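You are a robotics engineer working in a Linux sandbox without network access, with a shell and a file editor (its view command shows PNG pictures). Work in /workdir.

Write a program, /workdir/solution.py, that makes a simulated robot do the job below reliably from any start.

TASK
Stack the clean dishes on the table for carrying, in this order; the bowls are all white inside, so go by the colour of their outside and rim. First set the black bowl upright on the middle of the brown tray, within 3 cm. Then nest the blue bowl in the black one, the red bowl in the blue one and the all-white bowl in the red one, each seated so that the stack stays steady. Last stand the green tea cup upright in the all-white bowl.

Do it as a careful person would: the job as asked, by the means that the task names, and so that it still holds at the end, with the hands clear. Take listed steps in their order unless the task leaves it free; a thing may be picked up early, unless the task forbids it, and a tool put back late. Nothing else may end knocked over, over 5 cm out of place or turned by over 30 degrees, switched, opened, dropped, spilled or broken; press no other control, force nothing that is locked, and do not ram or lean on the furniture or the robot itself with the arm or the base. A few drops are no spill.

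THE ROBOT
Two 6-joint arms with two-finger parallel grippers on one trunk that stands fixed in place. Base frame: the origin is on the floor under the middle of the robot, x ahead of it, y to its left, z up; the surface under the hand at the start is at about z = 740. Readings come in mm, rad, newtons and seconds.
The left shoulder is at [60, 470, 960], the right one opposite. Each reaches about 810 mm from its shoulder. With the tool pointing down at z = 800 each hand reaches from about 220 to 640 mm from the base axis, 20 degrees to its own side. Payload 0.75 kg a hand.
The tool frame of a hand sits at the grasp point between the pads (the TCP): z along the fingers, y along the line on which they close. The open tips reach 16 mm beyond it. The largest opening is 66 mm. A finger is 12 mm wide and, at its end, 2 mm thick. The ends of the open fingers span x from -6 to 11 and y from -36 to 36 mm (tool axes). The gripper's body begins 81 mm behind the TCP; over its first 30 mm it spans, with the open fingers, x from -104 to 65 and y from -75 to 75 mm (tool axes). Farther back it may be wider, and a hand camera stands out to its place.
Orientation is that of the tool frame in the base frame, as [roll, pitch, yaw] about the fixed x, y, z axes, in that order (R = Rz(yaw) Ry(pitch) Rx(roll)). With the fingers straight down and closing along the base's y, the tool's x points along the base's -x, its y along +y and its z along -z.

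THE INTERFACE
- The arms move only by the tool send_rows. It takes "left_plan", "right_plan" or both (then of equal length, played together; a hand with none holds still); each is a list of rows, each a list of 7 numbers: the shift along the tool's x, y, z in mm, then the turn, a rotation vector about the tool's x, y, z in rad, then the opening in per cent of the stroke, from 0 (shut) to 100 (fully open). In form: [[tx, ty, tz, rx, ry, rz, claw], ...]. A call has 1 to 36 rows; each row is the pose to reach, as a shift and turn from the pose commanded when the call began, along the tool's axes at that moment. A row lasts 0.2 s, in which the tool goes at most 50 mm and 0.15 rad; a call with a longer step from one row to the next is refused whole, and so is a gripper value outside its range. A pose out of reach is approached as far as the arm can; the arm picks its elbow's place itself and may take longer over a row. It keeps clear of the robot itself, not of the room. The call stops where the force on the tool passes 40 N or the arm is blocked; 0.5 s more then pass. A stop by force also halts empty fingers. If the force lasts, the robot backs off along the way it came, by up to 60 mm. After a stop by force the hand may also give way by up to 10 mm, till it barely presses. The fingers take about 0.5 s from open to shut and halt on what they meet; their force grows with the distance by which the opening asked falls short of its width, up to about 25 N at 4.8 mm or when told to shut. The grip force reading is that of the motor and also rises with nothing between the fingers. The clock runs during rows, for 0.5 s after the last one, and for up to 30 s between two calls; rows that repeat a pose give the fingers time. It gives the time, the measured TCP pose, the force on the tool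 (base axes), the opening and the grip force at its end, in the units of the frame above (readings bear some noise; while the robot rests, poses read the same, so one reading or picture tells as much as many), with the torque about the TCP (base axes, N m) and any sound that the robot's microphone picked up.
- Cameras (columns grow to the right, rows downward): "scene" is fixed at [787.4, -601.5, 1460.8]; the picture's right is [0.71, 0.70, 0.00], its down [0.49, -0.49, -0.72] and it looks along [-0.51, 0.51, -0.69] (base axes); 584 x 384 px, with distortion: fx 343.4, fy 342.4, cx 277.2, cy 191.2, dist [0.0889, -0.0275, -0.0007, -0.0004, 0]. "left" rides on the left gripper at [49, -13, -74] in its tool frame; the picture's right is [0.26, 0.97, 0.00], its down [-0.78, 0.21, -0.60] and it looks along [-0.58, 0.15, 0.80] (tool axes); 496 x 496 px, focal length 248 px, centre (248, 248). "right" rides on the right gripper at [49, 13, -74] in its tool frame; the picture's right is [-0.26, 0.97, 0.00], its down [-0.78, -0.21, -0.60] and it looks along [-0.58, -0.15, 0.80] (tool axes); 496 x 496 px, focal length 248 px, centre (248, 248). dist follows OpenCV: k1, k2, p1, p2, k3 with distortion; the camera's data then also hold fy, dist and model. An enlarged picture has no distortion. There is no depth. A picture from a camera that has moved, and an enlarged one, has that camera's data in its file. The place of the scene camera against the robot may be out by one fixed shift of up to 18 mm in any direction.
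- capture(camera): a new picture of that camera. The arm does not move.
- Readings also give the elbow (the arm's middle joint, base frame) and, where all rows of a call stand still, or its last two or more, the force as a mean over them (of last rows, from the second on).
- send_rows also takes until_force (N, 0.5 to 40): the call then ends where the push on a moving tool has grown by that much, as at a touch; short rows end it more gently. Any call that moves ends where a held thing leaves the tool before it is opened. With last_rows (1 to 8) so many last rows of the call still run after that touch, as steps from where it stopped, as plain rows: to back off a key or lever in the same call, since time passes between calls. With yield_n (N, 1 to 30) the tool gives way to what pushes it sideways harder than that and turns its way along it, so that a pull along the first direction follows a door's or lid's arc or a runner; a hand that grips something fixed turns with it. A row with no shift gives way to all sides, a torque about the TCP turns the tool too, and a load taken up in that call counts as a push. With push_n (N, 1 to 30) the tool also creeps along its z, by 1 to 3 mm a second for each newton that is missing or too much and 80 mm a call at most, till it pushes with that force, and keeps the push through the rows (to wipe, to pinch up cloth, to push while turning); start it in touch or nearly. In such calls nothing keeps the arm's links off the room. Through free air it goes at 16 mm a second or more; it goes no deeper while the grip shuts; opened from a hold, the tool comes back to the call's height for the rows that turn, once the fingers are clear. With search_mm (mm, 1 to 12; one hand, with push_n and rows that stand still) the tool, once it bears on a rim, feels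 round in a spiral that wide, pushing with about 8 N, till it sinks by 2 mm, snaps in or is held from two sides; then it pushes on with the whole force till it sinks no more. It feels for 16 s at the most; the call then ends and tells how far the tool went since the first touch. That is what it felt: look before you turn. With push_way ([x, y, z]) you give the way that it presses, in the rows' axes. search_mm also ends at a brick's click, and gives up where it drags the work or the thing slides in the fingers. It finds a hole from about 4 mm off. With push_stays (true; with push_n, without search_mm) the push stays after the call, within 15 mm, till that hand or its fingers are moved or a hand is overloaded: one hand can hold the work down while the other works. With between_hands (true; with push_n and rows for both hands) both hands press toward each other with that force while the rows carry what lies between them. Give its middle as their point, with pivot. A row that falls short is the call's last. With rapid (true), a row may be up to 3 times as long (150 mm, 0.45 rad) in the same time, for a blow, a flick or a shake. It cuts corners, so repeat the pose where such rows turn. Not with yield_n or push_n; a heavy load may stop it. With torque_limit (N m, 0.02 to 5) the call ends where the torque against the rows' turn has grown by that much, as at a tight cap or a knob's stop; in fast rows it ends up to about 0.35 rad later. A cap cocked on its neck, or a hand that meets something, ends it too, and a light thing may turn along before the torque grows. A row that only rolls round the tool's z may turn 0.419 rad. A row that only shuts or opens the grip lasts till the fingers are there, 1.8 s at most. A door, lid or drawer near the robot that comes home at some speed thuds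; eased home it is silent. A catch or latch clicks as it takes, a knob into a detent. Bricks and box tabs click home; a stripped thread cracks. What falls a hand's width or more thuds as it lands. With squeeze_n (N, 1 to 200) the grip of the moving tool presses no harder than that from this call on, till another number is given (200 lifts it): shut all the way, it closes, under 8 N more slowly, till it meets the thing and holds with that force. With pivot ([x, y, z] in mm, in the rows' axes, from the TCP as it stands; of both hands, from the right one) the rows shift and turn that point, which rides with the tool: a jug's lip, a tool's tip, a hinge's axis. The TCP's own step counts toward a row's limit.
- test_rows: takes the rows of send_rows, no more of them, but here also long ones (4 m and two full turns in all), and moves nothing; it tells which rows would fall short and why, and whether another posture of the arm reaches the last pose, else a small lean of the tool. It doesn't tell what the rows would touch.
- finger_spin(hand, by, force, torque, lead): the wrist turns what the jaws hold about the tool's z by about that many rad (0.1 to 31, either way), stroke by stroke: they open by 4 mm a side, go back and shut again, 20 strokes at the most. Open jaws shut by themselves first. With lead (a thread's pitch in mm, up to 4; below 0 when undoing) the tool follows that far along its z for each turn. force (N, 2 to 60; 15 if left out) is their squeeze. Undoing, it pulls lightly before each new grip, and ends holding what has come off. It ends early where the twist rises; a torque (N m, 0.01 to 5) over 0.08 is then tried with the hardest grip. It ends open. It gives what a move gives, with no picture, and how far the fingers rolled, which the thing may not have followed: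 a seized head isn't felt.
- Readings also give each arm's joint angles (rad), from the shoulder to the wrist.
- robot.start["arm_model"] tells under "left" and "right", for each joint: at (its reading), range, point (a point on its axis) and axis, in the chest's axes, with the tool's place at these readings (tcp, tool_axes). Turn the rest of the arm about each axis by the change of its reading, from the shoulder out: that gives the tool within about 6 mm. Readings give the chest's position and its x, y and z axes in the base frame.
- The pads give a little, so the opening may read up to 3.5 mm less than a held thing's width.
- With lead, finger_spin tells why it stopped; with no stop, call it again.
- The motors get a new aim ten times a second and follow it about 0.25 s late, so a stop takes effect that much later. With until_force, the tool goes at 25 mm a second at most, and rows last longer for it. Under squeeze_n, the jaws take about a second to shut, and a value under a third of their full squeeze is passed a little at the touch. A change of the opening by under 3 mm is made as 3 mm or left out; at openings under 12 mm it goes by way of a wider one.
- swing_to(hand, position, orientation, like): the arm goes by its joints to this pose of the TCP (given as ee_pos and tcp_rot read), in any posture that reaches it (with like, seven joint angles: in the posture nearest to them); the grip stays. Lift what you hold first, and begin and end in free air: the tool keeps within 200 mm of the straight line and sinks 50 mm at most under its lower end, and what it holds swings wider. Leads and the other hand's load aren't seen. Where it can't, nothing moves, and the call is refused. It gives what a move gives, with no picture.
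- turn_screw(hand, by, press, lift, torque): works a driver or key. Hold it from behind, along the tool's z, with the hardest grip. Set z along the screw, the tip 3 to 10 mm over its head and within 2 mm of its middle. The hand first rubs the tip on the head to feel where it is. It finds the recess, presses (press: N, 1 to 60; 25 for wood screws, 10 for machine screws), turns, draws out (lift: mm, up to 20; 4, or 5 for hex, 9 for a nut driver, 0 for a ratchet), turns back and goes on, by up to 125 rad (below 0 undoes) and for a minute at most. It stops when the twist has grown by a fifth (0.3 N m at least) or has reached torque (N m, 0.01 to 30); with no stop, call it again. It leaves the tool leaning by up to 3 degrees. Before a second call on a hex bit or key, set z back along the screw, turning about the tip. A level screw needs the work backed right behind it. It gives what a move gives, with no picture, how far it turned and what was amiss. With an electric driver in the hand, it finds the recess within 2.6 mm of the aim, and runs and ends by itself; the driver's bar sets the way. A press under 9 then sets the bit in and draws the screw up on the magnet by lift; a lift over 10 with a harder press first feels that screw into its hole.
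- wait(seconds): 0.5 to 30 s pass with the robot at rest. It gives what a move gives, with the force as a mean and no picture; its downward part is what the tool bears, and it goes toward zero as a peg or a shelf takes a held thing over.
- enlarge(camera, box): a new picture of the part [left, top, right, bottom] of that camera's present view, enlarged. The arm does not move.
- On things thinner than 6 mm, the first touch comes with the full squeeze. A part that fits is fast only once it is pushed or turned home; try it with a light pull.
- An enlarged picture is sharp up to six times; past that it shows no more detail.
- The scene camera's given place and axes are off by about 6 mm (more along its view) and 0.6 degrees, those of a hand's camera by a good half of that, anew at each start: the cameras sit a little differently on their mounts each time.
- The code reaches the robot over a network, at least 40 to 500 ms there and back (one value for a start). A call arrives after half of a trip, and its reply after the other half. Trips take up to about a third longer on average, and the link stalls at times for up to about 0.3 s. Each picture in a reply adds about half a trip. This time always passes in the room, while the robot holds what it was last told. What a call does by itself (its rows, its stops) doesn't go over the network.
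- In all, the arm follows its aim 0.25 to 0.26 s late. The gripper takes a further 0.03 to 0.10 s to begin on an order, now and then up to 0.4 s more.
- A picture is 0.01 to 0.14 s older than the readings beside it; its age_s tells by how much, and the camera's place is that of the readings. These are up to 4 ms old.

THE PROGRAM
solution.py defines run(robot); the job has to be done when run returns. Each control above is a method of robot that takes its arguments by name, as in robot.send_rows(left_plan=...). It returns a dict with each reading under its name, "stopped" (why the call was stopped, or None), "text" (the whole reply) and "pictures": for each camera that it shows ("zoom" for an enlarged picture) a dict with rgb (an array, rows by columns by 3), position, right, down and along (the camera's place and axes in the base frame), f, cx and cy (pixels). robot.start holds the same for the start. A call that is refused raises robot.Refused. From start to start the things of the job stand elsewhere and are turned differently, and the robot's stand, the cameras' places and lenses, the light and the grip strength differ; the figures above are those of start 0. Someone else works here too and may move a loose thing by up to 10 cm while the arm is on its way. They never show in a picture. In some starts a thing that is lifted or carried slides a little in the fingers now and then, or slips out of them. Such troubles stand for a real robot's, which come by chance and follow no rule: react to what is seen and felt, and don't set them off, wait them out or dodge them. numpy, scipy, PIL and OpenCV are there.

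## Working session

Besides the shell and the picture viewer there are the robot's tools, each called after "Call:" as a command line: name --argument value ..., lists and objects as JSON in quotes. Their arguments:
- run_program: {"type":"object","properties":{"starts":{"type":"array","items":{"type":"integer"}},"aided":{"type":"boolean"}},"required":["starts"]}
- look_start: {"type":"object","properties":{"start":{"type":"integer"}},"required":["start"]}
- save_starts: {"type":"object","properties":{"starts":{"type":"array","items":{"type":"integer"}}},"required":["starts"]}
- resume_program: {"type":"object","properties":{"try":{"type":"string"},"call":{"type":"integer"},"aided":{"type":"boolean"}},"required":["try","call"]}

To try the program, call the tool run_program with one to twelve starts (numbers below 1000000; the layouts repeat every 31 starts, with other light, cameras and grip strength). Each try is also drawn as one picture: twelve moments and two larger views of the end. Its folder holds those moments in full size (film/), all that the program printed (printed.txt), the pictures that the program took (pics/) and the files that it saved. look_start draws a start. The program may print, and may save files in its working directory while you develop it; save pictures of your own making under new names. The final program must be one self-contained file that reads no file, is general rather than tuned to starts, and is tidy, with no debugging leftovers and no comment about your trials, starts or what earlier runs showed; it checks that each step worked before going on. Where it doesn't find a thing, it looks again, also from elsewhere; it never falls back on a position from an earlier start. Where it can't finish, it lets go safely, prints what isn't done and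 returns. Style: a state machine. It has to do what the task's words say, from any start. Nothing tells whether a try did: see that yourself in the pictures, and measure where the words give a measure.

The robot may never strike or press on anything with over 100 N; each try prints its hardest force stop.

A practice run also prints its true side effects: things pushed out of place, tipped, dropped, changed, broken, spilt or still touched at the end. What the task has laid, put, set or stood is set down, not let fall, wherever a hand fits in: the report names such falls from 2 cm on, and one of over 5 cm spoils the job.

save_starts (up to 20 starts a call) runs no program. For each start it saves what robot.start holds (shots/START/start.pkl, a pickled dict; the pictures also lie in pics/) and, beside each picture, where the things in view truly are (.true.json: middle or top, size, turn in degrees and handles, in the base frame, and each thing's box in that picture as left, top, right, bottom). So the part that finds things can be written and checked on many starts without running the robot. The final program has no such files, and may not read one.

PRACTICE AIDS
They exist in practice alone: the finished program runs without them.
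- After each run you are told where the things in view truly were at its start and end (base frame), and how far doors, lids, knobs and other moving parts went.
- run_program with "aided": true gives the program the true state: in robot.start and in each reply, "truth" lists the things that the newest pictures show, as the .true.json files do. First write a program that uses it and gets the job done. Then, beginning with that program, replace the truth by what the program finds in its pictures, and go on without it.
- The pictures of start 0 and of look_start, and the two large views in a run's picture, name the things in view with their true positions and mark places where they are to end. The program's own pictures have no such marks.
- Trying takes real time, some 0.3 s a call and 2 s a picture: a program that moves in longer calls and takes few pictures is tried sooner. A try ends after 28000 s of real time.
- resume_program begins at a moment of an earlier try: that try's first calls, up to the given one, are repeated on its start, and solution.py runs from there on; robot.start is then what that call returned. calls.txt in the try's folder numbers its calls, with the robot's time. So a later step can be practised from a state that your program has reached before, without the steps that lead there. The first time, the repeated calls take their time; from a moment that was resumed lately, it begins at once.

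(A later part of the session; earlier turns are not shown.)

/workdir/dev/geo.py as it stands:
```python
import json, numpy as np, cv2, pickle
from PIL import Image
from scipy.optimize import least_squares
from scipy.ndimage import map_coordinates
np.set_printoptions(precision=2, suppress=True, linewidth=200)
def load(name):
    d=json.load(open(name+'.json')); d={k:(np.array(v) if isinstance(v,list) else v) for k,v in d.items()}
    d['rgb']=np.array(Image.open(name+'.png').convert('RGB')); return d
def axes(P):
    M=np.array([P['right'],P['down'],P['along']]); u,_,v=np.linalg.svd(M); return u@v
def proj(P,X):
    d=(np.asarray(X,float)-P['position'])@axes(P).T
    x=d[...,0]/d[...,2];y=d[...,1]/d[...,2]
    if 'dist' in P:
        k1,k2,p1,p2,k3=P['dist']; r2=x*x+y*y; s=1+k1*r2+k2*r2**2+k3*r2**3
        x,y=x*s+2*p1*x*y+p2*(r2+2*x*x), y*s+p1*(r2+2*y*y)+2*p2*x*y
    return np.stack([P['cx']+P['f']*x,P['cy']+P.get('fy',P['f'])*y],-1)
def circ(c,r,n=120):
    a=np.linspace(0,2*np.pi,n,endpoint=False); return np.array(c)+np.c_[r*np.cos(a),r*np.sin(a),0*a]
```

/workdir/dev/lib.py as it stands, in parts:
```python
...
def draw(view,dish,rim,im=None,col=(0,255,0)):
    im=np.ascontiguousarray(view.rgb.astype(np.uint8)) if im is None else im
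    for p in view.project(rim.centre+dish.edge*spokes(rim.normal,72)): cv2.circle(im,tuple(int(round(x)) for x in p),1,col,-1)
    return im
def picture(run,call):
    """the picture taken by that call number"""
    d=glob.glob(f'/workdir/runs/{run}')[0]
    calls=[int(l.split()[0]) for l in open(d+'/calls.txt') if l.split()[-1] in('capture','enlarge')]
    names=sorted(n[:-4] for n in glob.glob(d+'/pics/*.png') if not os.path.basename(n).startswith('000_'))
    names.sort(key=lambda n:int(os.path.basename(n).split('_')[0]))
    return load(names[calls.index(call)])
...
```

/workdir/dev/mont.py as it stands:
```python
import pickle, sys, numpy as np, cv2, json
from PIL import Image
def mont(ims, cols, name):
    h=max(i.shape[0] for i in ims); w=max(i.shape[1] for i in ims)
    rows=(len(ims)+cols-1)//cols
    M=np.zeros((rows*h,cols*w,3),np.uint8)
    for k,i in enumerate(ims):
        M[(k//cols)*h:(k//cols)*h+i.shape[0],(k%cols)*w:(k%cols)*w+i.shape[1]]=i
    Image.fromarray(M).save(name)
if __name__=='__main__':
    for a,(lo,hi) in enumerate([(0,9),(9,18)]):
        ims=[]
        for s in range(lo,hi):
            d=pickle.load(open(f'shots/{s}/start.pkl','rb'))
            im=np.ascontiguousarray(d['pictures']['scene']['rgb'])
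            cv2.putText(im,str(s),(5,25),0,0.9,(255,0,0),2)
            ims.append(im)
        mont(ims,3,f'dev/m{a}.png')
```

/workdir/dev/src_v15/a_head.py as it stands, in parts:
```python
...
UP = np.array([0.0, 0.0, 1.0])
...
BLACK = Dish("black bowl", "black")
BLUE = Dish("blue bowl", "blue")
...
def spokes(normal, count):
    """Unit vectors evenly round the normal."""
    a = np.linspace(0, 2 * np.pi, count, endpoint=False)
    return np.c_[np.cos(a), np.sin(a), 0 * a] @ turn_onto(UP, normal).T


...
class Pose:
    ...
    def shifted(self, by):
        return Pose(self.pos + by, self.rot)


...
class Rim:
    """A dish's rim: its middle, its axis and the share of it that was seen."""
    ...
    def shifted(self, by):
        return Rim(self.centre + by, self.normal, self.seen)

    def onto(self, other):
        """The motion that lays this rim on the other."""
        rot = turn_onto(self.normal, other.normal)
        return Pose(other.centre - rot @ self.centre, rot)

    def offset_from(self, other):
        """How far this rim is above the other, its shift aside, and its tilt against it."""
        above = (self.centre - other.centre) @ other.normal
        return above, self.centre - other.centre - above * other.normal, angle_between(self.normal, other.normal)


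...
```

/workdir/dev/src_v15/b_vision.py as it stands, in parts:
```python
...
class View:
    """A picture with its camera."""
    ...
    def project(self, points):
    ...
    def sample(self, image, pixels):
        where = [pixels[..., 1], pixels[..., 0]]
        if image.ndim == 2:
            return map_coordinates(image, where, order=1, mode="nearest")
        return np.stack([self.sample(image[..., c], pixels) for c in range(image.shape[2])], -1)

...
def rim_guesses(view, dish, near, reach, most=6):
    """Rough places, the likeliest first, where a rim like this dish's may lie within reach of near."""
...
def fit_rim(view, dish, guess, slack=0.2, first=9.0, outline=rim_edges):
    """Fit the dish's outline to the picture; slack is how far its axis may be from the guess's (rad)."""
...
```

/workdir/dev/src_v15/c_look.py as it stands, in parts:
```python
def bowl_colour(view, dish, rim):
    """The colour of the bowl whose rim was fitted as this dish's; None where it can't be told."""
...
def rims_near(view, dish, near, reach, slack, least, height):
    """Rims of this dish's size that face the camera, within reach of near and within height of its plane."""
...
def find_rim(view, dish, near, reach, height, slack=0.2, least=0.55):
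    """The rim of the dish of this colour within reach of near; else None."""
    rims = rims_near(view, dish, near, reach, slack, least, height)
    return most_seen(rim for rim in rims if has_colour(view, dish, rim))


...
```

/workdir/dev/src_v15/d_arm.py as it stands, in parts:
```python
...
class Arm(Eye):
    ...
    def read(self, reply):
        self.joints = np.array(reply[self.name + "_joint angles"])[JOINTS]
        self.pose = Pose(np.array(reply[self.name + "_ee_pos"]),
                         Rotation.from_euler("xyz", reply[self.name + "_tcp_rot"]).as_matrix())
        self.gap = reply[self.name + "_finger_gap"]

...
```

```bash
cd /workdir; cat src/b_vision.py
```

```text
# ---------------------------------------------------------------- seeing

OUTLINE_POINTS = 144


def camera_pose(picture):
    u, _, vt = np.linalg.svd([picture["right"], picture["down"], picture["along"]])
    return Pose(np.asarray(picture["position"], float), (u @ vt).T)


class View:
    """A picture with its camera."""

    def __init__(self, picture, shift=0.0):
        gain = np.clip(210 / (np.percentile(picture["rgb"].max(2), 99.5) + 1), 1, 6)
        self.rgb = (gain * picture["rgb"]).astype(np.float32)
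        camera = camera_pose(picture)
        self.pos, self.axes = camera.pos + shift, camera.rot.T
        self.focal = np.array([picture["f"], picture.get("fy", picture["f"])])
        self.middle = np.array([picture["cx"], picture["cy"]]) - 0.5
        self.dist = picture.get("dist", np.zeros(5))
        self.size = np.array(self.rgb.shape[1::-1])
        red, green, blue = np.moveaxis(self.rgb, 2, 0)
        self.white = float(np.percentile(self.rgb.min(2), 99.3))
        cast = np.median(self.rgb[self.rgb.min(2) >= self.white], axis=0) / self.white
        bluish = np.maximum(blue / cast[2] - red / cast[0] - 0.06 * self.white, 0)
        self.pale = gaussian_filter(np.maximum(self.rgb.min(2) - 1.5 * bluish, 0), 0.6)
        self.green = gaussian_filter(green - np.maximum(red, blue), 0.8)
        self.grey = np.clip((self.pale / np.maximum(gaussian_filter(self.rgb.max(2), 0.6), 1) - 0.58) / 0.12, 0, 1)

    def project(self, points):
        d = (points - self.pos) @ self.axes.T
        x, y = np.moveaxis(d[..., :2] / np.maximum(d[..., 2:], 1.0), -1, 0)
        k1, k2, p1, p2, k3 = self.dist
        r2 = np.minimum(x * x + y * y, 2.0)
        s = 1 + r2 * (k1 + r2 * (k2 + r2 * k3))
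        bent = np.stack([x * s + 2 * p1 * x * y + p2 * (r2 + 2 * x * x),
                         y * s + 2 * p2 * x * y + p1 * (r2 + 2 * y * y)], -1)
        return bent * self.focal + self.middle

    def scale(self, point):
        """Pixels to a millimetre at that point."""
        return self.focal[0] / max((point - self.pos) @ self.axes[2], 30.0)

    def onto(self, point, z):
        """Where the line of sight through a point meets that height."""
        return self.pos + (point - self.pos) * (z - self.pos[2]) / (point[2] - self.pos[2])

    def faces(self, rim):
        """How squarely it looks into that rim: 1 along its axis, 0 from the side, and less from behind."""
        return rim.normal @ unit(self.pos - rim.centre)

    def shows(self, pixels, margin=0.0):
        return np.all((pixels >= margin) & (pixels <= self.size - 1 - margin), axis=-1)

    def sample(self, image, pixels):
        where = [pixels[..., 1], pixels[..., 0]]
        if image.ndim == 2:
            return map_coordinates(image, where, order=1, mode="nearest")
        return np.stack([self.sample(image[..., c], pixels) for c in range(image.shape[2])], -1)

    def plane(self, centre, normal, reach, step):
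        """A square grid of points on a plane, and where the picture shows them."""
        ticks = np.arange(-round(reach / step), round(reach / step) + 1) * step
        axes = turn_onto(UP, normal)
        points = centre + ticks[:, None, None] * axes[:, 0] + ticks[None, :, None] * axes[:, 1]
        return points, self.project(points)

    def normals(self, points, tangents, outward):
        """Where a curve shows, and its normals there toward the outward side."""
        pixels = self.project(points)
        along = unit(self.project(points + tangents) - pixels)
        across = np.c_[along[:, 1], -along[:, 0]]
        side = np.sum(across * (self.project(points + outward) - pixels), axis=1, keepdims=True)
        return pixels, np.where(side < 0, -across, across)

    def falls(self, image, pixels, normals, window, wanted=None):
        """The steepest fall of the image along each normal: its place and its depth."""
        offsets = np.linspace(-window, window, 2 * int(np.ceil(window * 3)) + 1)
        line = pixels[:, None] + normals[:, None] * offsets[:, None]
        step = normals[:, None] * 1.1
        fall = self.sample(image, line - step) - self.sample(image, line + step)
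        fall *= self.shows(line, 2)
        merit = fall * (1 - 0.25 * (offsets / window) ** 2)
        if wanted is not None:
            merit *= wanted(line)
        best = np.argmax(merit, axis=1)
        rows = np.arange(len(pixels))
        inner = (best > 0) & (best < len(offsets) - 1)
        return line[rows, best], fall[rows, best] * inner


def peaks(score, apart, least, most):
    """Indices of the highest local maxima."""
    found = np.argwhere((score == maximum_filter(score, int(apart))) & (score > least))
    return [tuple(i) for i in sorted(found, key=lambda i: -score[tuple(i)])[:most]]


def ring_mean(image, inner, outer, weight=lambda azimuth: 1.0):
    """The mean of the image over a ring round each pixel."""
    n = int(np.ceil(outer))
    x, y = np.mgrid[-n:n + 1, -n:n + 1]
    ring = np.clip(np.minimum(np.hypot(x, y) - inner, outer - np.hypot(x, y)) + 0.5, 0, 1)
    kernel = ring * weight(np.arctan2(y, x)) / ring.sum()
    return cv2.filter2D(image.astype(np.float32), -1, kernel.astype(np.float32), borderType=cv2.BORDER_CONSTANT)


def edge_directions(flat, shown, faint):
    """Cosine and sine of twice the direction of the image's slope; they fade where the slope is faint."""
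    gx, gy = np.gradient(np.atleast_3d(flat), axis=(0, 1))
    xx, yy, xy = (np.sum(a * b, -1) for a, b in ((gx, gx), (gy, gy), (gx, gy)))
    weight = cv2.erode(shown.astype(np.uint8), np.ones((3, 3))) / (xx + yy + faint)
    return (xx - yy) * weight, 2 * xy * weight


def rim_guesses(view, dish, near, reach, most=6):
    """Rough places, the likeliest first, where a rim like this dish's may lie within reach of near."""
    step = dish.edge / 20
    points, pixels = view.plane(near.centre, near.normal, reach + 1.6 * dish.edge, step)
    shown = view.shows(pixels)
    sizes = np.array([0.82, 0.88, 0.94, 1.0, 1.06, 1.13, 1.2])
    if dish.is_cup:
        green = np.clip((view.sample(view.green, pixels) + 8) / 25, 0, 1) * shown
        scores = [ring_mean(green, r, 1.14 * r) - ring_mean(green, 0.5 * r, 0.92 * r) for r in 20 * sizes]
    else:
        pale = view.sample(view.pale, pixels) / view.white
        white = np.clip((pale - 0.5) / 0.25, 0, 1) * shown
        cos2, sin2 = edge_directions(pale, shown, 0.002)
        scores = []
        for r in 20 * sizes:
            inside, outside = ring_mean(white, 0.75 * r, 0.97 * r), ring_mean(white, 1.03 * r, 1.22 * r)
            roundness = (ring_mean(cos2, r - 1, r + 1, lambda azimuth: np.cos(2 * azimuth))
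                         + ring_mean(sin2, r - 1, r + 1, lambda azimuth: np.sin(2 * azimuth)))
            scores.append(0.4 * (inside - outside) + 0.6 * inside * roundness)
    scores = np.array(scores) * (np.linalg.norm(points - near.centre, axis=-1) <= reach)
    size = sizes[scores.argmax(0)]
    return [Rim(view.pos + (points[i] - view.pos) / size[i], near.normal)
            for i in peaks(scores.max(0), 9, 0.15, most)]


def outer_wall(dish, rim, out):
    """Which way the dish's outside faces below the rim, along these spokes."""
    return out * np.cos(dish.lean) - rim.normal * np.sin(dish.lean)


def rim_edges(view, dish, rim, window):
    """Points round the rim, the edges found near them, their normals and whether each can be the rim's."""
    out = spokes(rim.normal, OUTLINE_POINTS)
    points = rim.centre + dish.edge * out
    pixels, normals = view.normals(points, np.cross(rim.normal, out), out)
    if dish.is_cup:
        edges, fall = view.falls(-view.green, pixels, normals, window)
        return points, edges, normals, (fall > 9) & (view.sample(view.green, edges + 1.5 * normals) > 2)

    wall = outer_wall(dish, rim, out)
    white = view.white * np.clip(1 - wall[:, 2:], 0.65, 1)        # an inside that faces down lies in shade

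    def like_rim(places):
        """White china lies within; or, where that is in shade, it gives way to a much darker glaze."""
        within, beyond = (places + step * normals[:, None] for step in (-2.8, 1.8))
        pale = view.sample(view.pale, within)
        china = np.clip((pale / white - 0.4) / 0.3, 0, 1) * view.sample(view.grey, within)
        glaze = np.clip((0.75 - view.sample(view.pale, beyond) / (pale + 1)) / 0.25, 0, 1) * (pale > 0.3 * white)
        return china if dish.colour == "white" else np.maximum(china, 0.7 * glaze)

    edges, fall = view.falls(view.pale, pixels, normals, window, like_rim)
    good = (fall > 0.07 * view.white) & (like_rim(edges[:, None])[:, 0] > 0.3)
    if dish.colour == "white":
        # Where the white outer wall shows below the rim, its lower outline is the stronger edge.
        facing = np.sum(wall * unit(view.pos - points), axis=1)
        good &= (facing < 0.02) | (facing * 22 * view.scale(rim.centre) > 2 * window + 2)
    return points, edges, normals, good


def body_outline(view, dish, rim):
    """Points on the outline of the dish's whole body, where they show, and its normals there."""
    out = spokes(rim.normal, 48)
    rings = np.vstack([rim.centre - depth * rim.normal + radius * out for depth, radius in dish.profile])
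    corners = ConvexHull(view.project(rings)).vertices
    loop = rings[np.r_[corners, corners[0]]]
    along = np.r_[0, np.cumsum(np.linalg.norm(np.diff(view.project(loop), axis=0), axis=1))]
    stations = np.linspace(0, along[-1], OUTLINE_POINTS, endpoint=False)
    points, ahead = (np.transpose([np.interp(stations + step, along, v) for v in loop.T]) for step in (0, 0.5))
    return points, *view.normals(points, unit(ahead - points), unit(points - points.mean(0)))


def wall_contrast(view, dish, rim):
    """How clearly the outline of the dish's outside shows where that rim would put it, from 0 to 1."""
    points, pixels, normals = body_outline(view, dish, rim)
    wall = ((rim.centre - points) @ rim.normal > 15) & view.shows(pixels, 3)
    if wall.sum() < 12:
        return 0.0
    within, beyond = (view.sample(view.rgb, pixels + step * view.scale(rim.centre) * normals) for step in (-3, 3))
    return float(np.mean(np.clip(np.abs(np.log((within + 20) / (beyond + 20))).max(1) / 0.3, 0, 1)[wall]))


def body_edges(view, dish, rim, window):
    """What rim_edges gives, but for the outline of the cup's green body."""
    points, pixels, normals = body_outline(view, dish, rim)
    edges, fall = view.falls(view.green, pixels, normals, window)
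    inside, outside = (view.sample(view.green, edges + step * normals) for step in (-2.5, 2.5))
    return points, edges, normals, (fall > 9) & (inside > 4) & (outside < 4)


def fit_rim(view, dish, guess, slack=0.2, first=9.0, outline=rim_edges):
    """Fit the dish's outline to the picture; slack is how far its axis may be from the guess's (rad)."""
    rim = guess
    across = spokes(guess.normal, 4)[:2]
    x = np.r_[guess.centre, 0.0, 0.0]
    scale = view.scale(guess.centre) * dish.edge / BLACK.edge

    def unpack(x):
        return Rim(x[:3], unit(guess.normal + x[3:] @ across))

    def misfit(x):
        motion = rim.onto(unpack(x))
        return np.sum((view.project(points @ motion.rot.T + motion.pos) - edges) * normals, axis=1)[good]

    for window in np.maximum(np.array([first, first, first / 2, 2.5, 1.5, 1.2]) * scale, 2.0):
        rim = unpack(x)
        points, edges, normals, good = outline(view, dish, rim, window)
        if good.mean() < 1 / 8:
            return None
        soft = max(0.15 * window, 0.35)
        x = least_squares(lambda x: np.r_[misfit(x), soft * x[3:] / slack, soft * (x[:3] - guess.centre) / 60],
                          x, loss="cauchy", f_scale=soft, x_scale=[1, 1, 1, 0.02, 0.02], max_nfev=12).x
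    return replace(unpack(x), seen=float(np.sum(np.abs(misfit(x)) < max(0.45 * scale, 0.6))) / OUTLINE_POINTS)


def green_patches(view):
    """Where the cup's middle is, if a green patch of the right size in the picture is the cup lying on the table."""
    for patch in cv2.findContours((view.green > 4).astype(np.uint8), cv2.RETR_EXTERNAL, cv2.CHAIN_APPROX_SIMPLE)[0]:
        moments = cv2.moments(cv2.convexHull(patch))
        if moments["m00"] > 100:
            pixel = np.array([moments["m10"], moments["m01"]]) / moments["m00"]
            sight = np.r_[(pixel - view.middle) / view.focal, 1.0] @ view.axes
            middle = view.onto(view.pos + sight, TABLE_Z + CUP.inner)
            if sight[2] < -0.2 and 0.6 < moments["m00"] / (CUP.height * view.scale(middle)) ** 2 < 1.7:
                yield middle


def rim_colours(view, dish, rim, front):
    """Colours on a bowl's rim and just beyond it, against its white inside: where its outside shows, or where not."""
    out = spokes(rim.normal, 72)
    wall_shows = np.sum(outer_wall(dish, rim, out) * (view.pos - rim.centre - dish.edge * out), axis=1) > 0
    out = out[(wall_shows == front) & view.shows(view.project(rim.centre + 64 * out), 1)]
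    inside, band, beyond = (view.sample(view.rgb, view.project(rim.centre + (dish.edge + r) * out))
                            for r in (-4.0, 1.8, 6.5))
    clear = inside.min(1) > 0.5 * view.white
    if clear.sum() < 6:
        return None
    white = np.median(inside[clear], axis=0)
    return band[clear] / white, beyond[clear] / white


def tray_guesses(view, centre, reach, most=3):
    """Places where four straight edges form the tray's rectangle, the likeliest first."""
    step = 3.0
    points, pixels = view.plane(centre, UP, reach + 190, step)
    blur = max(0.4 * step * view.scale(centre), 0.5)
    flat = view.sample(gaussian_filter(np.log(view.rgb + 25), (blur, blur, 0)), pixels)
    cos2, sin2 = (gaussian_filter(v, 1.2) for v in edge_directions(flat, view.shows(pixels), 0.006))
    size = flat.shape[0]
    middle = (size - 1) / 2
    long, short = (int(round(v / step)) for v in TRAY_HALF)
    yaws = np.radians(np.arange(0, 180, 3))
    scores = []
    for yaw in yaws:
        warp = cv2.getRotationMatrix2D((middle, middle), -np.degrees(yaw), 1)
        aligned = cv2.warpAffine(cos2 * np.cos(2 * yaw) + sin2 * np.sin(2 * yaw), warp, (size, size))
        ends = np.sqrt(np.maximum(cv2.blur(aligned, (2 * short - 5, 1)), 0) + 0.02)
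        sides = np.sqrt(np.maximum(cv2.blur(-aligned, (1, 2 * long - 5)), 0) + 0.02)
        score = sum(np.roll(ends, sign * long, 0) + np.roll(sides, sign * short, 1) for sign in (1, -1)) / 4
        scores.append(cv2.warpAffine(score, warp, (size, size), flags=cv2.INTER_LINEAR | cv2.WARP_INVERSE_MAP))
    scores = np.array(scores)
    brown = (flat[..., 0] > flat[..., 1] + 0.03) & (flat[..., 0] > np.log(110))
    allowed = (np.linalg.norm(points - centre, axis=-1) <= reach) & (ring_mean(brown, -1, short - 3) > 0.3)
    best = scores.max(0) * allowed
    return [Tray(points[i], yaws[scores[(slice(None), *i)].argmax()]) for i in peaks(best, 15, 0.4, most)]


def tray_side_scores(view, tray, side, offsets):
    """How well the rim fits at each offset of one side.

    The rim's top is lighter than the brown wall that shows below it, and the foot of an inner wall gleams.
    """
    out, along = heading(tray.yaw + side * np.pi / 2), heading(tray.yaw + (side + 1) * np.pi / 2)
    middle = tray.centre + TRAY_HALF[side % 2] * out
    stations = np.linspace(-1, 1, 25) * (TRAY_HALF[1 - side % 2] - 15)
    line = middle + stations[:, None, None] * along + offsets[None, :, None] * out
    toward = view.pos - middle
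    slant = toward @ out / toward[2]
    width = max(4.0, 1.5 / view.scale(middle))

    def shade(offset):
        return np.log(view.sample(view.rgb, view.project(line + offset * out)) + 20)

    wall = shade(width if slant > -0.15 else -width)
    merit = np.clip((shade(0) - wall).mean(-1) / 0.25, -0.5, 1)
    if slant <= -0.15:
        foot = 11.5 * slant - 6.5
        gleam = shade(foot) - (shade(foot - width) + shade(foot + width)) / 2
        merit = 0.75 * merit + 0.4 * np.clip(gleam.mean(-1) / 0.2, -0.5, 1)
    brown = np.clip((wall[..., 0] - wall[..., 2] - 0.3) / 0.35, 0, 1)
    return gaussian_filter(np.mean(merit * brown * view.shows(view.project(line), 2), axis=0), 0.8)


def fit_tray(view, guess, slack):
    """Move the guess onto the tray's rim, whose size may seem off by slack; gives the tray and its score."""
    offsets = np.arange(-24.0, 24.1)
    stretch = 0.2 * ((offsets[:, None] + offsets) / slack) ** 2
    best, best_score = guess, 0.0
    for yaw in guess.yaw + np.radians(np.arange(-4.5, 4.6, 0.75)):
        sides = [tray_side_scores(view, Tray(guess.centre, yaw), side, offsets) for side in range(4)]
        sides = [np.sqrt(np.maximum(s, 0) + 0.02) for s in sides]
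        centre, score = guess.centre, 0.0
        for side in (0, 1):
            pair = sides[side][:, None] + sides[side + 2] - stretch
            i, j = np.unravel_index(pair.argmax(), pair.shape)
            centre = centre + heading(yaw + side * np.pi / 2) * (offsets[i] - offsets[j]) / 2
            score += pair[i, j] / 4
        if score > best_score:
            best, best_score = Tray(centre, yaw), score
    return best, best_score


def green_cans(view, cup):
    """Tall green things on the table, other than the cup at that rim."""
    green = (view.green > 3 + 0.05 * view.rgb[..., 1]).astype(np.uint8)
    if cup is not None:
        for depth in np.linspace(0, CUP.height, 5):
            centre = cup.centre - depth * cup.normal
            cv2.circle(green, np.round(view.project(centre)).astype(int).tolist(), int(48 * view.scale(centre)), 0, -1)
    green = gaussian_filter(green.astype(np.float32), 10 * view.scale(TABLE_MIDDLE))
    points, _ = view.plane(TABLE_MIDDLE, UP, TABLE_REACH, 8.0)
    pixels = view.project(points + np.linspace(-5, CAN_HEIGHT - 20, 8)[:, None, None, None] * UP)
    score = np.mean(view.sample(green, pixels) * view.shows(pixels), axis=0)
    return [Obstacle(points[i] + CAN_HEIGHT * UP, CAN_RADIUS + 12) for i in peaks(score, 15, 0.25, 1)]
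```

```bash
cd /workdir; cat src/a_head.py src/c_look.py
```

```text
"""Stack four bowls on the middle of a tray and stand a tea cup in the top one.

Each dish is pinched by its rim.  The hand's own camera guides the grip, and the other
hand's camera watches the dish and the stack while it is lowered.  Lengths are in mm.
"""
from dataclasses import dataclass, replace
from itertools import chain, combinations, product

import cv2
import numpy as np
from scipy.ndimage import gaussian_filter, map_coordinates, maximum_filter
from scipy.optimize import least_squares
from scipy.spatial import ConvexHull
from scipy.spatial.transform import Rotation

UP = np.array([0.0, 0.0, 1.0])
TABLE_Z = 740.0
TABLE_MIDDLE = np.array([480.0, 0.0, TABLE_Z])
TABLE_REACH = 560.0
TRAY_HALF = np.array([148.0, 98.0])
TRAY_HEIGHT = 20.0
TRAY_FLOOR = 4.5
LEVEL = 0.14                   # the most tilt that a camera may show of an upright dish (rad)
ON_SIDE = 0.88                 # the tilt of a bowl that lies on its side
CAN_HEIGHT, CAN_RADIUS = 122.0, 33.0


@dataclass(frozen=True)
class Dish:
    """A round dish: its measures and how it is held."""
    name: str
    colour: str
    height: float = 60.5
    outer: float = 57.9        # radii of the rim
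    inner: float = 54.1
    foot: float = 25.0         # radius on which it stands
    steepest: float = 1.15     # tilt at which it can still come to rest (rad)
    lean: float = 0.28         # of the wall below the rim, from upright (rad)
    bite: float = 12.0         # how far the fingertips go below the rim
    leeway: float = 1.2        # by how much they may miss that
    opening: float = 32.0      # of the fingers on their way there
    seat: float = 17.0         # how far the rim stands above that of the bowl which it is set in
    profile: tuple = ((0.0, 57.9), (22.5, 52.0), (39.5, 42.0), (60.5, 24.0))      # depths below the rim, and radii

    @property
    def is_cup(self):
        return self.colour == "green"

    @property
    def edge(self):
        """Radius of the rim's edge that shows best."""
        return self.outer if self.colour == "white" else self.inner


BLACK = Dish("black bowl", "black")
BLUE = Dish("blue bowl", "blue")
RED = Dish("red bowl", "red")
WHITE = Dish("all-white bowl", "white")
CUP = Dish("green tea cup", "green", height=74.5, outer=34.8, inner=31.0, foot=28.0, steepest=1.8,
           lean=0.05, bite=17.0, leeway=2.5, opening=42.0, seat=24.5, profile=((0.0, 34.7), (56.5, 31.7), (74.5, 22.0)))
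ORDER = (BLACK, BLUE, RED, WHITE, CUP)


# ---------------------------------------------------------------- geometry

def unit(v):
    return v / np.maximum(np.linalg.norm(v, axis=-1, keepdims=True), 1e-9)


def length(v):
    return float(np.linalg.norm(v))


def apart(a, b):
    """The distance between two points, seen from above."""
    return length((a - b)[:2])


def at_height(point, z):
    return np.r_[point[:2], z]


def turn(vector):
    return cv2.Rodrigues(np.array(vector, float))[0]


def turn_vector(matrix):
    return Rotation.from_matrix(matrix).as_rotvec()


def angle_between(a, b):
    return float(np.arctan2(length(np.cross(a, b)), np.dot(a, b)))


def rotation_between(a, b):
    """The angle by which two poses differ."""
    return length(turn_vector(b.rot @ a.rot.T))


def turn_onto(a, b):
    """The shortest rotation that takes direction a to direction b."""
    return turn(unit(np.cross(a, b)) * angle_between(a, b))


def heading(azimuth):
    return np.array([np.cos(azimuth), np.sin(azimuth), 0.0])


def azimuth_of(v):
    return float(np.arctan2(v[1], v[0]))


def wrapped(angle):
    return (angle + np.pi) % (2 * np.pi) - np.pi


def spokes(normal, count):
    """Unit vectors evenly round the normal."""
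    a = np.linspace(0, 2 * np.pi, count, endpoint=False)
    return np.c_[np.cos(a), np.sin(a), 0 * a] @ turn_onto(UP, normal).T


@dataclass
class Pose:
    pos: np.ndarray
    rot: np.ndarray

    def __matmul__(self, other):
        return Pose(self.pos + self.rot @ other.pos, self.rot @ other.rot)

    def inverse(self):
        return Pose(-self.rot.T @ self.pos, self.rot.T)

    def shifted(self, by):
        return Pose(self.pos + by, self.rot)


@dataclass
class Rim:
    """A dish's rim: its middle, its axis and the share of it that was seen."""
    centre: np.ndarray
    normal: np.ndarray
    seen: float = 0.0

    @property
    def tilt(self):
        return angle_between(self.normal, UP)

    @property
    def on_edge(self):
        """Whether it stands on edge, as that of a cup on its side does."""
        return abs(self.tilt - np.pi / 2) < 0.3

    def through(self, pose):
        return Rim(pose.pos + pose.rot @ self.centre, pose.rot @ self.normal, self.seen)

    def shifted(self, by):
        return Rim(self.centre + by, self.normal, self.seen)

    def onto(self, other):
        """The motion that lays this rim on the other."""
        rot = turn_onto(self.normal, other.normal)
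        return Pose(other.centre - rot @ self.centre, rot)

    def offset_from(self, other):
        """How far this rim is above the other, its shift aside, and its tilt against it."""
        above = (self.centre - other.centre) @ other.normal
        return above, self.centre - other.centre - above * other.normal, angle_between(self.normal, other.normal)


def cup_on_side(middle, azimuth):
    """The rim of the cup when it lies there with its mouth to that side."""
    return Rim(middle + CUP.height / 2 * heading(azimuth), unit(heading(azimuth) + CUP.lean * UP))


@dataclass
class Tray:
    """The middle of the tray's rim and the heading of its long side."""
    centre: np.ndarray
    yaw: float


@dataclass
class Obstacle:
    """An upright cylinder: the middle of its top and its radius."""
    top: np.ndarray
    radius: float

    def bears(self, rim):
        """Whether the dish with that rim lies in it or on it."""
        return apart(self.top, rim.centre) < (self.radius if rim.centre[2] > self.top[2] - 15 else 40)

    def is_neared(self, way, room):
        """Whether these points come nearer to it than the first one is, or leave it less than that room."""
        return min(apart(self.top, point) for point in way) < max(apart(self.top, way[0]) - 3, self.radius + room)


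def bowl_colour(view, dish, rim):
    """The colour of the bowl whose rim was fitted as this dish's; None where it can't be told."""
    front, back = (rim_colours(view, dish, rim, front) for front in (True, False))
    if front is not None and np.median(front[0][:, 2]) > 1.15 * np.median(front[0][:, 0]):
        return "blue"        # which glare may wash out at the back
    if back is None:
        return None
    band, beyond = back
    red, green, blue = np.median(band, axis=0)
    if np.percentile(np.abs(band - beyond).max(1), 40) < 0.09:
        return "white"
    if blue > 0.62 and blue > 1.08 * red:
        return "blue"
    if red > 0.72 and green < 0.68 * red and blue > 0.65 * green:
        return "red"
    if red < 0.68 and green < 1.15 * red:
        return "black"
    return None


def refined_rim(view, dish, guess, slack, least, first=9.0, outline=rim_edges):
    """A fit, repeated if it is only a partial one; None if less than that share of the outline is seen."""
    rim = fit_rim(view, dish, guess, slack, first, outline)
    if rim is not None and least / 2 < rim.seen < 0.85:
        rim = max(rim, fit_rim(view, dish, rim, slack, 6.0, outline) or rim, key=lambda rim: rim.seen)
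    return rim if rim is not None and rim.seen >= least else None


def rims_near(view, dish, near, reach, slack, least, height):
    """Rims of this dish's size that face the camera, within reach of near and within height of its plane."""
    for guess in [near] + rim_guesses(view, dish, near, reach, 4):
        rim = refined_rim(view, dish, guess, slack, least)
        if rim is not None and view.faces(rim) > 0.03:
            above, aside, tilt = rim.offset_from(near)
            if abs(above) < height and length(aside) < 1.3 * reach and tilt < 2.5 * slack + 0.05:
                yield rim


def most_seen(rims):
    best = None
    for rim in rims:
        if best is None or rim.seen > best.seen:
            best = rim
        if best.seen > 0.7:
            break
    return best


def has_colour(view, dish, rim):
    return dish.is_cup or bowl_colour(view, dish, rim) == dish.colour


def can_rest(dish, rim):
    """Whether the dish can lie so, on the table or on what stands there."""
    lowest = rim.centre[2] - dish.height * np.cos(rim.tilt) - dish.foot * np.sin(rim.tilt)
    return rim.tilt < dish.steepest and -25 < lowest - TABLE_Z < 120


def find_rim(view, dish, near, reach, height, slack=0.2, least=0.55):
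    """The rim of the dish of this colour within reach of near; else None."""
    rims = rims_near(view, dish, near, reach, slack, least, height)
    return most_seen(rim for rim in rims if has_colour(view, dish, rim))


def lying_cups(view, azimuths, least, guesses=()):
    """Ways in which the fallen cup may lie, with its mouth to about one of those sides, by the outline of its body."""
    for guess in chain(guesses, (cup_on_side(*place) for place in product(green_patches(view), azimuths))):
        rim = refined_rim(view, CUP, guess, 0.3, least, 16.0, body_edges)
        if rim is not None and rim.tilt < CUP.steepest + 0.07:
            yield rim


def lying_rims(view, dish, point, reach):
    """The ways in which the dish may lie near a point, at any tilt: one picture of a circle often allows two."""
    cups = lying_cups(view, np.arange(8) * np.pi / 4, 0.65) if dish.is_cup else ()
    cup = max(cups, key=lambda rim: rim.seen + 0.04 * rim.on_edge, default=None)
    if cup is not None and cup.on_edge:
        middle = view.onto(cup.centre - CUP.height / 2 * cup.normal, TABLE_Z + CUP.outer)
        return [cup_on_side(middle, azimuth_of(cup.normal))]
    normals = [turn(tilt * heading(azimuth)) @ UP for tilt in np.arange(0, dish.steepest, 0.39)
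               for azimuth in np.linspace(0, 2 * np.pi, 1 + int(14 * np.sin(tilt)), endpoint=False)]
    guesses = (guess for normal in normals if view.faces(Rim(point, normal)) > 0.3
               for guess in rim_guesses(view, dish, Rim(point, normal), reach, 3))
    fits = (fit_rim(view, dish, guess, 0.5) for guess in guesses)
    best = most_seen(rim for rim in fits if rim is not None and rim.seen > 0.55 and has_colour(view, dish, rim))
    if best is None:
        return [cup] if cup is not None and can_rest(dish, cup) else []
    sight = unit(view.pos - best.centre)
    twins = [fit_rim(view, dish, Rim(best.centre, normal), 0.5)
             for normal in (best.normal, 2 * (best.normal @ sight) * sight - best.normal)]
    twins = [rim for rim in twins if rim is not None and rim.seen > 0.45 and can_rest(dish, rim)]
    walls = [wall_contrast(view, dish, rim) for rim in twins]
    return [rim for rim, wall in zip(twins, walls) if min(walls) == 0 or wall > max(walls) - 0.25]


def follow_rim(view, dish, near, reach, least):
    """The rim of a dish that is known to be close to near, and may be mostly hidden; else None."""
    if near.on_edge and dish.is_cup and view.faces(near) < 0.4:
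        return most_seen(rim for rim in lying_cups(view, [azimuth_of(near.normal)], least, [near]) if rim.on_edge)
    return most_seen(rims_near(view, dish, near, reach, 0.2, least, reach))


def carried_rim(view, dish, near, reach):
    """The same for a dish in another hand: half of its rim and a finger's edge can pass for a rim farther off."""
    rim = follow_rim(view, dish, near, reach, 0.4)
    if rim is None or rim.seen > 0.6:
        return rim
    nearer = (fit_rim(view, dish, rim.shifted(step * unit(view.pos - rim.centre)), 0.2, 6.0) for step in (50, 35, 20))
    return most_seen(fit for fit in nearer if fit is not None and fit.seen > rim.seen + 0.07) or rim


def still_there(view, dish, rim):
    """Whether part of this rim still shows at its place."""
    points, edges, _, good = rim_edges(view, dish, rim, 5 * view.scale(rim.centre))
    return np.mean(good & (np.linalg.norm(edges - view.project(points), axis=1) < 2.5 * view.scale(rim.centre))) > 0.2


# Outline of the open fingers' ends in the left hand's tool frame; the right hand is its mirror image.
FINGER_OUTLINES = np.array([
    [[-11.5, -36.2, -19.4], [-0.7, -33.4, 16.0], [9.7, -33.4, 16.0], [15.5, -44.7, -11.5]],
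    [[-9.0, 33.0, -17.8], [-0.8, 32.2, 16.0], [9.3, 32.2, 16.0], [13.5, 42.6, -5.4]]])
HAND_CAMERA = np.array([48.7, -12.8, -73.6])


def camera_offset(view, tool, mirror):
    """How far a hand's camera sits from its stated place (tool axes), by the open fingers in its picture."""
    points, tangents, outward = [], [], []
    for outline in FINGER_OUTLINES * [1, mirror, 1]:
        for k, shares in enumerate((np.linspace(0, 0.95, 18), np.linspace(0.2, 0.75, 6), np.linspace(0.05, 1, 18))):
            along = unit(outline[k + 1] - outline[k])
            for share in shares:
                points.append(outline[k] + share * (outline[k + 1] - outline[k]))
                tangents.append(along)
                outward.append(unit(points[-1] - outline.mean(0)))
    points = np.array(points) @ tool.rot.T + tool.pos
    _, normals = view.normals(points, np.array(tangents) @ tool.rot.T, np.array(outward) @ tool.rot.T)
    dark = -gaussian_filter(np.log(view.rgb.max(2) + 12), 0.7)

    def outline_at(offsets):
        return view.project(points - (offsets @ tool.rot.T)[..., None, :])

    ticks = np.arange(-9.0, 9.1, 1.0)
    grid = np.stack(np.meshgrid(ticks, ticks, ticks), -1).reshape(-1, 3)
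    pixels = outline_at(grid)
    contrast = view.sample(dark, pixels - 3 * normals) - view.sample(dark, pixels + 3 * normals)
    offset = grid[np.clip(contrast, 0, 0.7).sum(1).argmax()]
    for window in (4.0, 2.5):
        edges, fall = view.falls(dark, outline_at(offset), normals, window)

        def misfit(offset):
            return np.sum((outline_at(offset) - edges) * normals, axis=1)[fall > 0.2]

        if np.mean(fall > 0.2) < 0.6:
            return None
        offset = least_squares(misfit, offset, loss="cauchy", f_scale=0.6).x
    return offset if np.sum(np.abs(misfit(offset)) < 1.0) > 0.65 * len(points) else None


class Eye:
    """A camera, and the searches that are made with it."""

    def __init__(self, robot, name):
        self.robot, self.name = robot, name
        self.whole = None

    def view(self, picture):
        raise NotImplementedError

    def look(self):
        self.whole = self.view(self.robot.capture(camera=self.name)["pictures"][self.name])
        return self.whole

    def zoom(self, point, radius):
        """An enlarged view of a ball; the camera must not have moved since the last look."""
        size = self.whole.size
        half = np.clip(1.1 * radius * self.whole.scale(point), size[1] / 12, size[1] / 2) * size / size[1]
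        middle = np.clip(self.whole.project(point), half, size - half)
        box = np.round(np.r_[middle - half, middle + half]).astype(int).tolist()
        return self.view(self.robot.enlarge(camera=self.name, box=box)["pictures"]["zoom"])

    def find_dishes(self, dishes):
        """The rims of those of the dishes that the last look shows upright on the table."""
        found = {}
        for model in (BLACK, CUP):
            level = at_height(TABLE_MIDDLE, TABLE_Z + model.height)
            for guess in rim_guesses(self.whole, model, Rim(level, UP), TABLE_REACH, 7):
                wanted = [dish for dish in dishes if dish.is_cup == model.is_cup and dish not in found]
                if not wanted:
                    break
                near = Rim(self.whole.onto(guess.centre, level[2] + 15), UP)
                view = self.zoom(near.centre, 110)
                for dish in wanted:
                    rim = find_rim(view, dish, near, 70, 60)
                    if rim is not None and rim.tilt < LEVEL and can_rest(dish, rim):
                        found[dish] = rim
                        break
        return found

    def find_tray(self, near=TABLE_MIDDLE, reach=400.0):
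        """The tray, if the last look shows it within reach of that point."""
        best, best_score = None, 0.7
        for guess in tray_guesses(self.whole, at_height(near, TABLE_Z + TRAY_HEIGHT), reach):
            tray, score = fit_tray(self.zoom(guess.centre, 190), guess, 6)
            if score > best_score:
                best, best_score = tray, score
            if best_score > 0.8:
                break
        return best


class SceneCamera(Eye):
    def __init__(self, robot):
        super().__init__(robot, "scene")
        self.shift = np.zeros(3)

    def view(self, picture):
        return View(picture, self.shift)

    def level(self, rims):
        """Correct the camera's height, once, by dishes that stand on the table; gives their rims anew."""
        errors = [TABLE_Z + dish.height - rim.centre[2] for dish, rim in rims.items()]
        change = UP * np.median(errors) if len(errors) >= 3 and not self.shift.any() else 0 * UP
        self.shift = self.shift + change
        self.whole.pos = self.whole.pos + change
        return {dish: rim.shifted(change) for dish, rim in rims.items()}
```

```bash
cd /workdir; cat > dev/t3038.py <<'E'
exec(open('dev/lib.py').read())
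run='063_start3038'
v=View(picture(run,63)); 
import json
for c in (63,91,103):
    p=picture(run,c); print(c,p['position'],p['f'],p['rgb'].shape)
E
python dev/t3038.py; cat runs/063_start3038/*.txt | grep -i -A8 "truly\|true" | head -40; ls runs/063_start3038 | head -20
```

```text
63 [ 215.4  151.7 1057.5] 746.4 (496, 496, 3)
91 [ 216.9  150.3 1057.4] 641.4 (496, 496, 3)
103 [ 339.6 -839.4 1361.3] 1016.4 (385, 584, 3)
calls.txt
film
film.png
pics
printed.txt
solution.py
```

```bash
cd /workdir; cat > dev/t3038.py <<'E'
exec(open('dev/lib.py').read())
run='063_start3038'
def centre_guess(v,z):
    s=v.axes[2]; s=np.r_[((v.size-1)/2-v.middle)/v.focal,1.0]@v.axes
    return v.onto(v.pos+s,z)
ims=[]
v=View(picture(run,63)); near=Rim(centre_guess(v,805),UP)
b=find_rim(v,BLACK,near,40,40,0.1,0.6); print('black by watcher',b,b.tilt)
ims.append(draw(v,BLACK,b))
goal=b.shifted(17*b.normal)
v=View(picture(run,91))
for r in rims_near(v,BLUE,goal,50,0.2,0.3,50): print('  check',r,r.tilt,bowl_colour(v,BLUE,r),r.offset_from(goal))
r=find_rim(v,BLUE,goal,50,50); print('check',r)
ims.append(draw(v,BLUE,r) if r else v.rgb.astype(np.uint8))
v=View(picture(run,103)); near=Rim(centre_guess(v,822),UP); print(near)
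im=None
for r in rims_near(v,BLUE,near,110,0.2,0.3,40):
    print('  scene',r,r.tilt,bowl_colour(v,BLUE,r)); im=draw(v,BLUE,r,im)
ims.append(im if im is not None else v.rgb.astype(np.uint8))
ims=[cv2.resize(np.clip(i,0,255).astype(np.uint8),(700,700*i.shape[0]//i.shape[1])) for i in ims]
mont(ims,3,'dev/m.png')
E
python dev/t3038.py
```

```text
black by watcher Rim(centre=array([332.  , -81.97, 797.82]), normal=array([ 0.03, -0.01,  1.  ]), seen=0.9305555555555556) 0.028409845051815562
  check Rim(centre=array([325.63, -68.37, 826.29]), normal=array([ 0.09, -0.02,  1.  ]), seen=0.5972222222222222) 0.09541958053229728 blue (np.float64(11.15373733197793), array([-7.12, 13.88,  0.33]), 0.06738517883787448)
  check Rim(centre=array([325.71, -68.49, 826.16]), normal=array([ 0.09, -0.02,  1.  ]), seen=0.5902777777777778) 0.09508632549866049 blue (np.float64(11.020173891311618), array([-7.03, 13.76,  0.32]), 0.06707616840906358)
check Rim(centre=array([325.63, -68.37, 826.29]), normal=array([ 0.09, -0.02,  1.  ]), seen=0.5972222222222222)
Rim(centre=array([328.37, -97.95, 822.  ]), normal=array([0., 0., 1.]), seen=0.0)
```

View /workdir/dev/m.png

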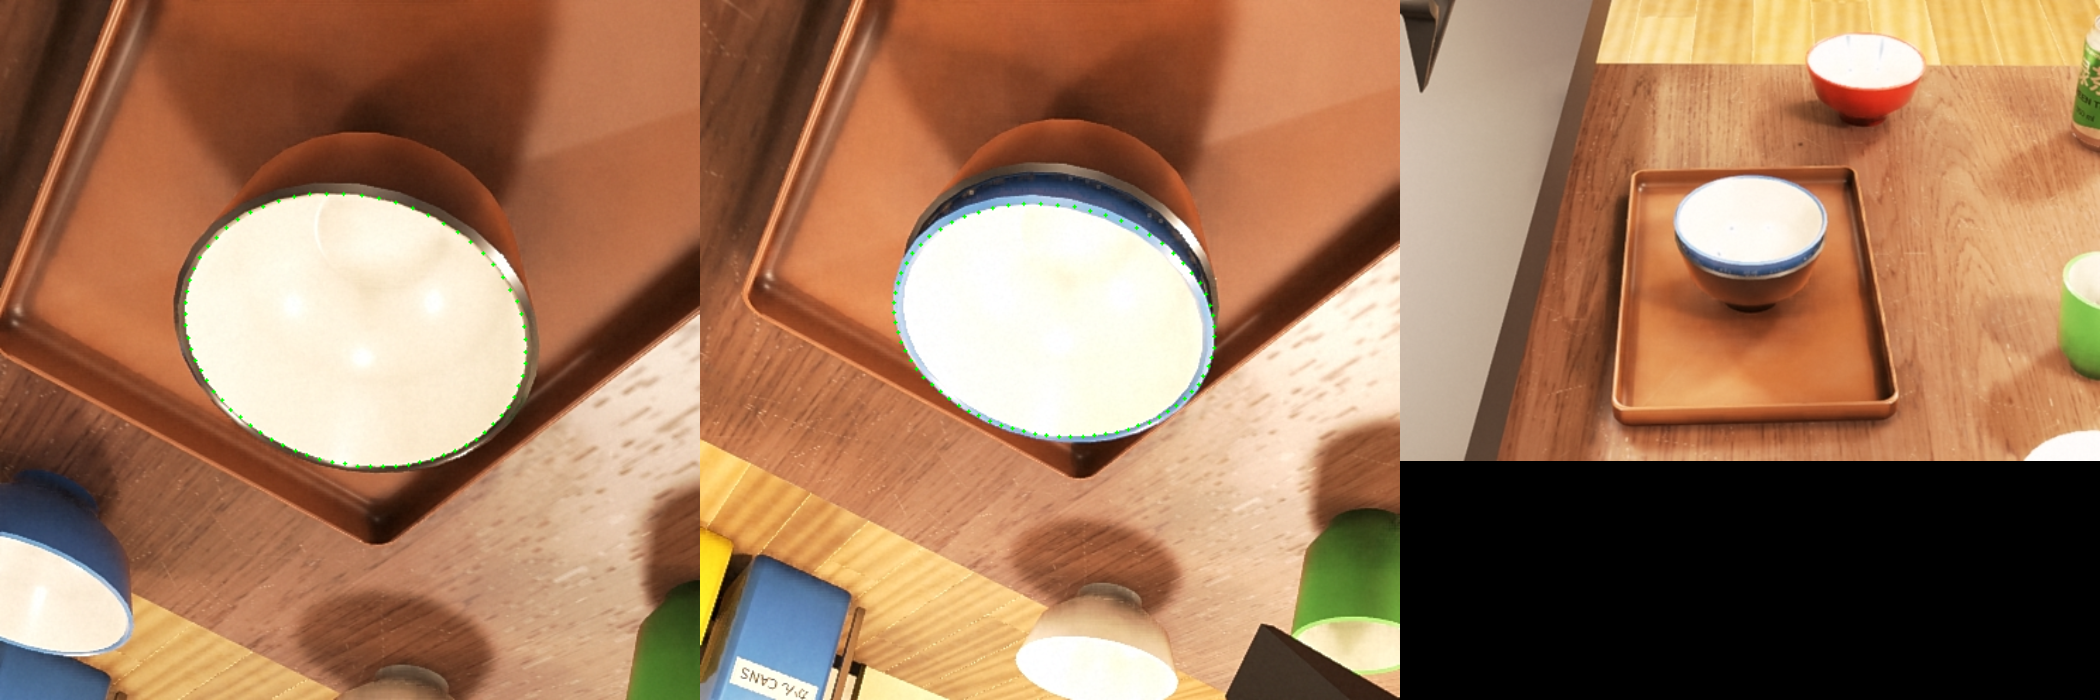

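```bash
cd /workdir; cat >> dev/t3038.py <<'E'
v=View(picture(run,91)); r=find_rim(v,BLUE,goal,50,50)
print('white',v.white)
raw=picture(run,91)['rgb']
out=spokes(r.normal,12)
for o in out:
    px=v.project(r.centre+np.arange(46,60,1.0)[:,None]*o)
    print(px[8].round(), v.sample(v.pale,px).round().astype(int), [tuple(raw[int(round(y)),int(round(x))].tolist()) for x,y in px[[0,5,6,7,8,9]]])
im=np.repeat(np.clip(v.pale,0,255).astype(np.uint8)[...,None],3,2)
v2=View(picture(run,103))
im2=np.repeat(np.clip(v2.pale,0,255).astype(np.uint8)[...,None],3,2)
mont([cv2.resize(i,(800,800*i.shape[0]//i.shape[1])) for i in (im,im2)],2,'dev/m.png')
for g in rim_guesses(v2,BLUE,near,110,4): 
    f=fit_rim(v2,BLUE,g); print(g,f, f and f.offset_from(near))
E
python dev/t3038.py
```

```text
black by watcher Rim(centre=array([332.  , -81.97, 797.82]), normal=array([ 0.03, -0.01,  1.  ]), seen=0.9305555555555556) 0.028409845051815562
  check Rim(centre=array([325.63, -68.37, 826.29]), normal=array([ 0.09, -0.02,  1.  ]), seen=0.5972222222222222) 0.09541958053229728 blue (np.float64(11.15373733197793), array([-7.12, 13.88,  0.33]), 0.06738517883787448)
  check Rim(centre=array([325.71, -68.49, 826.16]), normal=array([ 0.09, -0.02,  1.  ]), seen=0.5902777777777778) 0.09508632549866049 blue (np.float64(11.020173891311618), array([-7.03, 13.76,  0.32]), 0.06707616840906358)
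check Rim(centre=array([325.63, -68.37, 826.29]), normal=array([ 0.09, -0.02,  1.  ]), seen=0.5972222222222222)
Rim(centre=array([328.37, -97.95, 822.  ]), normal=array([0., 0., 1.]), seen=0.0)
white 255.0
[331. 291.] [227 227 227 227 228 231 227 117  53  99 155 128 130 134] [(252, 251, 224), (255, 254, 231), (254, 255, 254), (128, 146, 167), (126, 161, 198), (150, 184, 215)]
[359. 259.] [225 225 227 231 237 187 128 165 187  59  17  15  17  18] [(254, 251, 224), (212, 219, 221), (163, 186, 207), (205, 226, 244), (209, 224, 242), (85, 74, 77)]
[361. 216.] [226 228 231 235 231 187 115 129  41  65  70  92  98  98] [(255, 252, 226), (195, 206, 219), (174, 206, 231), (188, 219, 246), (17, 19, 23), (117, 98, 79)]
[327. 172.] [236 236 234 235 236 242 213 192 198  74  35  15  37  71] [(255, 254, 235), (255, 255, 243), (210, 219, 232), (211, 223, 240), (228, 239, 255), (75, 82, 110)]
[265. 146.] [254 252 252 250 249 250 249 223 127 111 116  54  52  24] [(255, 255, 255), (255, 255, 251), (254, 253, 247), (255, 255, 255), (170, 199, 225), (172, 203, 228)]
[197. 150.] [251 251 251 251 251 249 249 246 198  29  14  20  26  27] [(255, 255, 250), (255, 255, 249), (255, 255, 249), (253, 253, 244), (245, 254, 255), (127, 170, 209)]
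[151. 179.] [247 249 249 250 253 253 249 205 103  84  74  81  84  85] [(253, 253, 247), (253, 253, 252), (255, 255, 255), (224, 227, 237), (163, 193, 221), (156, 196, 227)]
[137. 221.] [254 254 254 254 249 183 164 181 175 107  95  95  94  93] [(255, 255, 253), (193, 209, 229), (200, 217, 240), (203, 215, 234), (215, 175, 162), (230, 150, 98)]
[154. 261.] [254 253 254 253 228 168 161 191 114  56  43  36  33  33] [(254, 255, 255), (200, 222, 244), (197, 218, 241), (228, 222, 233), (170, 119, 105), (165, 90, 56)]
[190. 291.] [249 249 248 248 249 229 168 152 171 128  61  43  39  39] [(254, 254, 249), (253, 255, 255), (186, 203, 221), (191, 213, 239), (215, 216, 236), (188, 170, 183)]
[237. 307.] [253 254 254 254 254 254 254 251 219 155 125 107  66  41] [(254, 253, 253), (253, 254, 254), (253, 253, 253), (255, 255, 255), (222, 233, 246), (171, 192, 217)]
[287. 307.] [231 231 231 231 231 232 233 233 179  74  58  85  69  30] [(255, 255, 231), (255, 255, 232), (255, 255, 231), (255, 255, 236), (232, 239, 241), (125, 149, 171)]
Rim(centre=array([ 329.01, -124.61,  852.53]), normal=array([0., 0., 1.]), seen=0.0) Rim(centre=array([ 329.52, -140.46,  863.97]), normal=array([-0.  , -0.01,  1.  ]), seen=0.9930555555555556) (np.float64(41.97001534181243), array([  1.14, -42.5 ,   0.  ]), 0.006674490005199319)
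```

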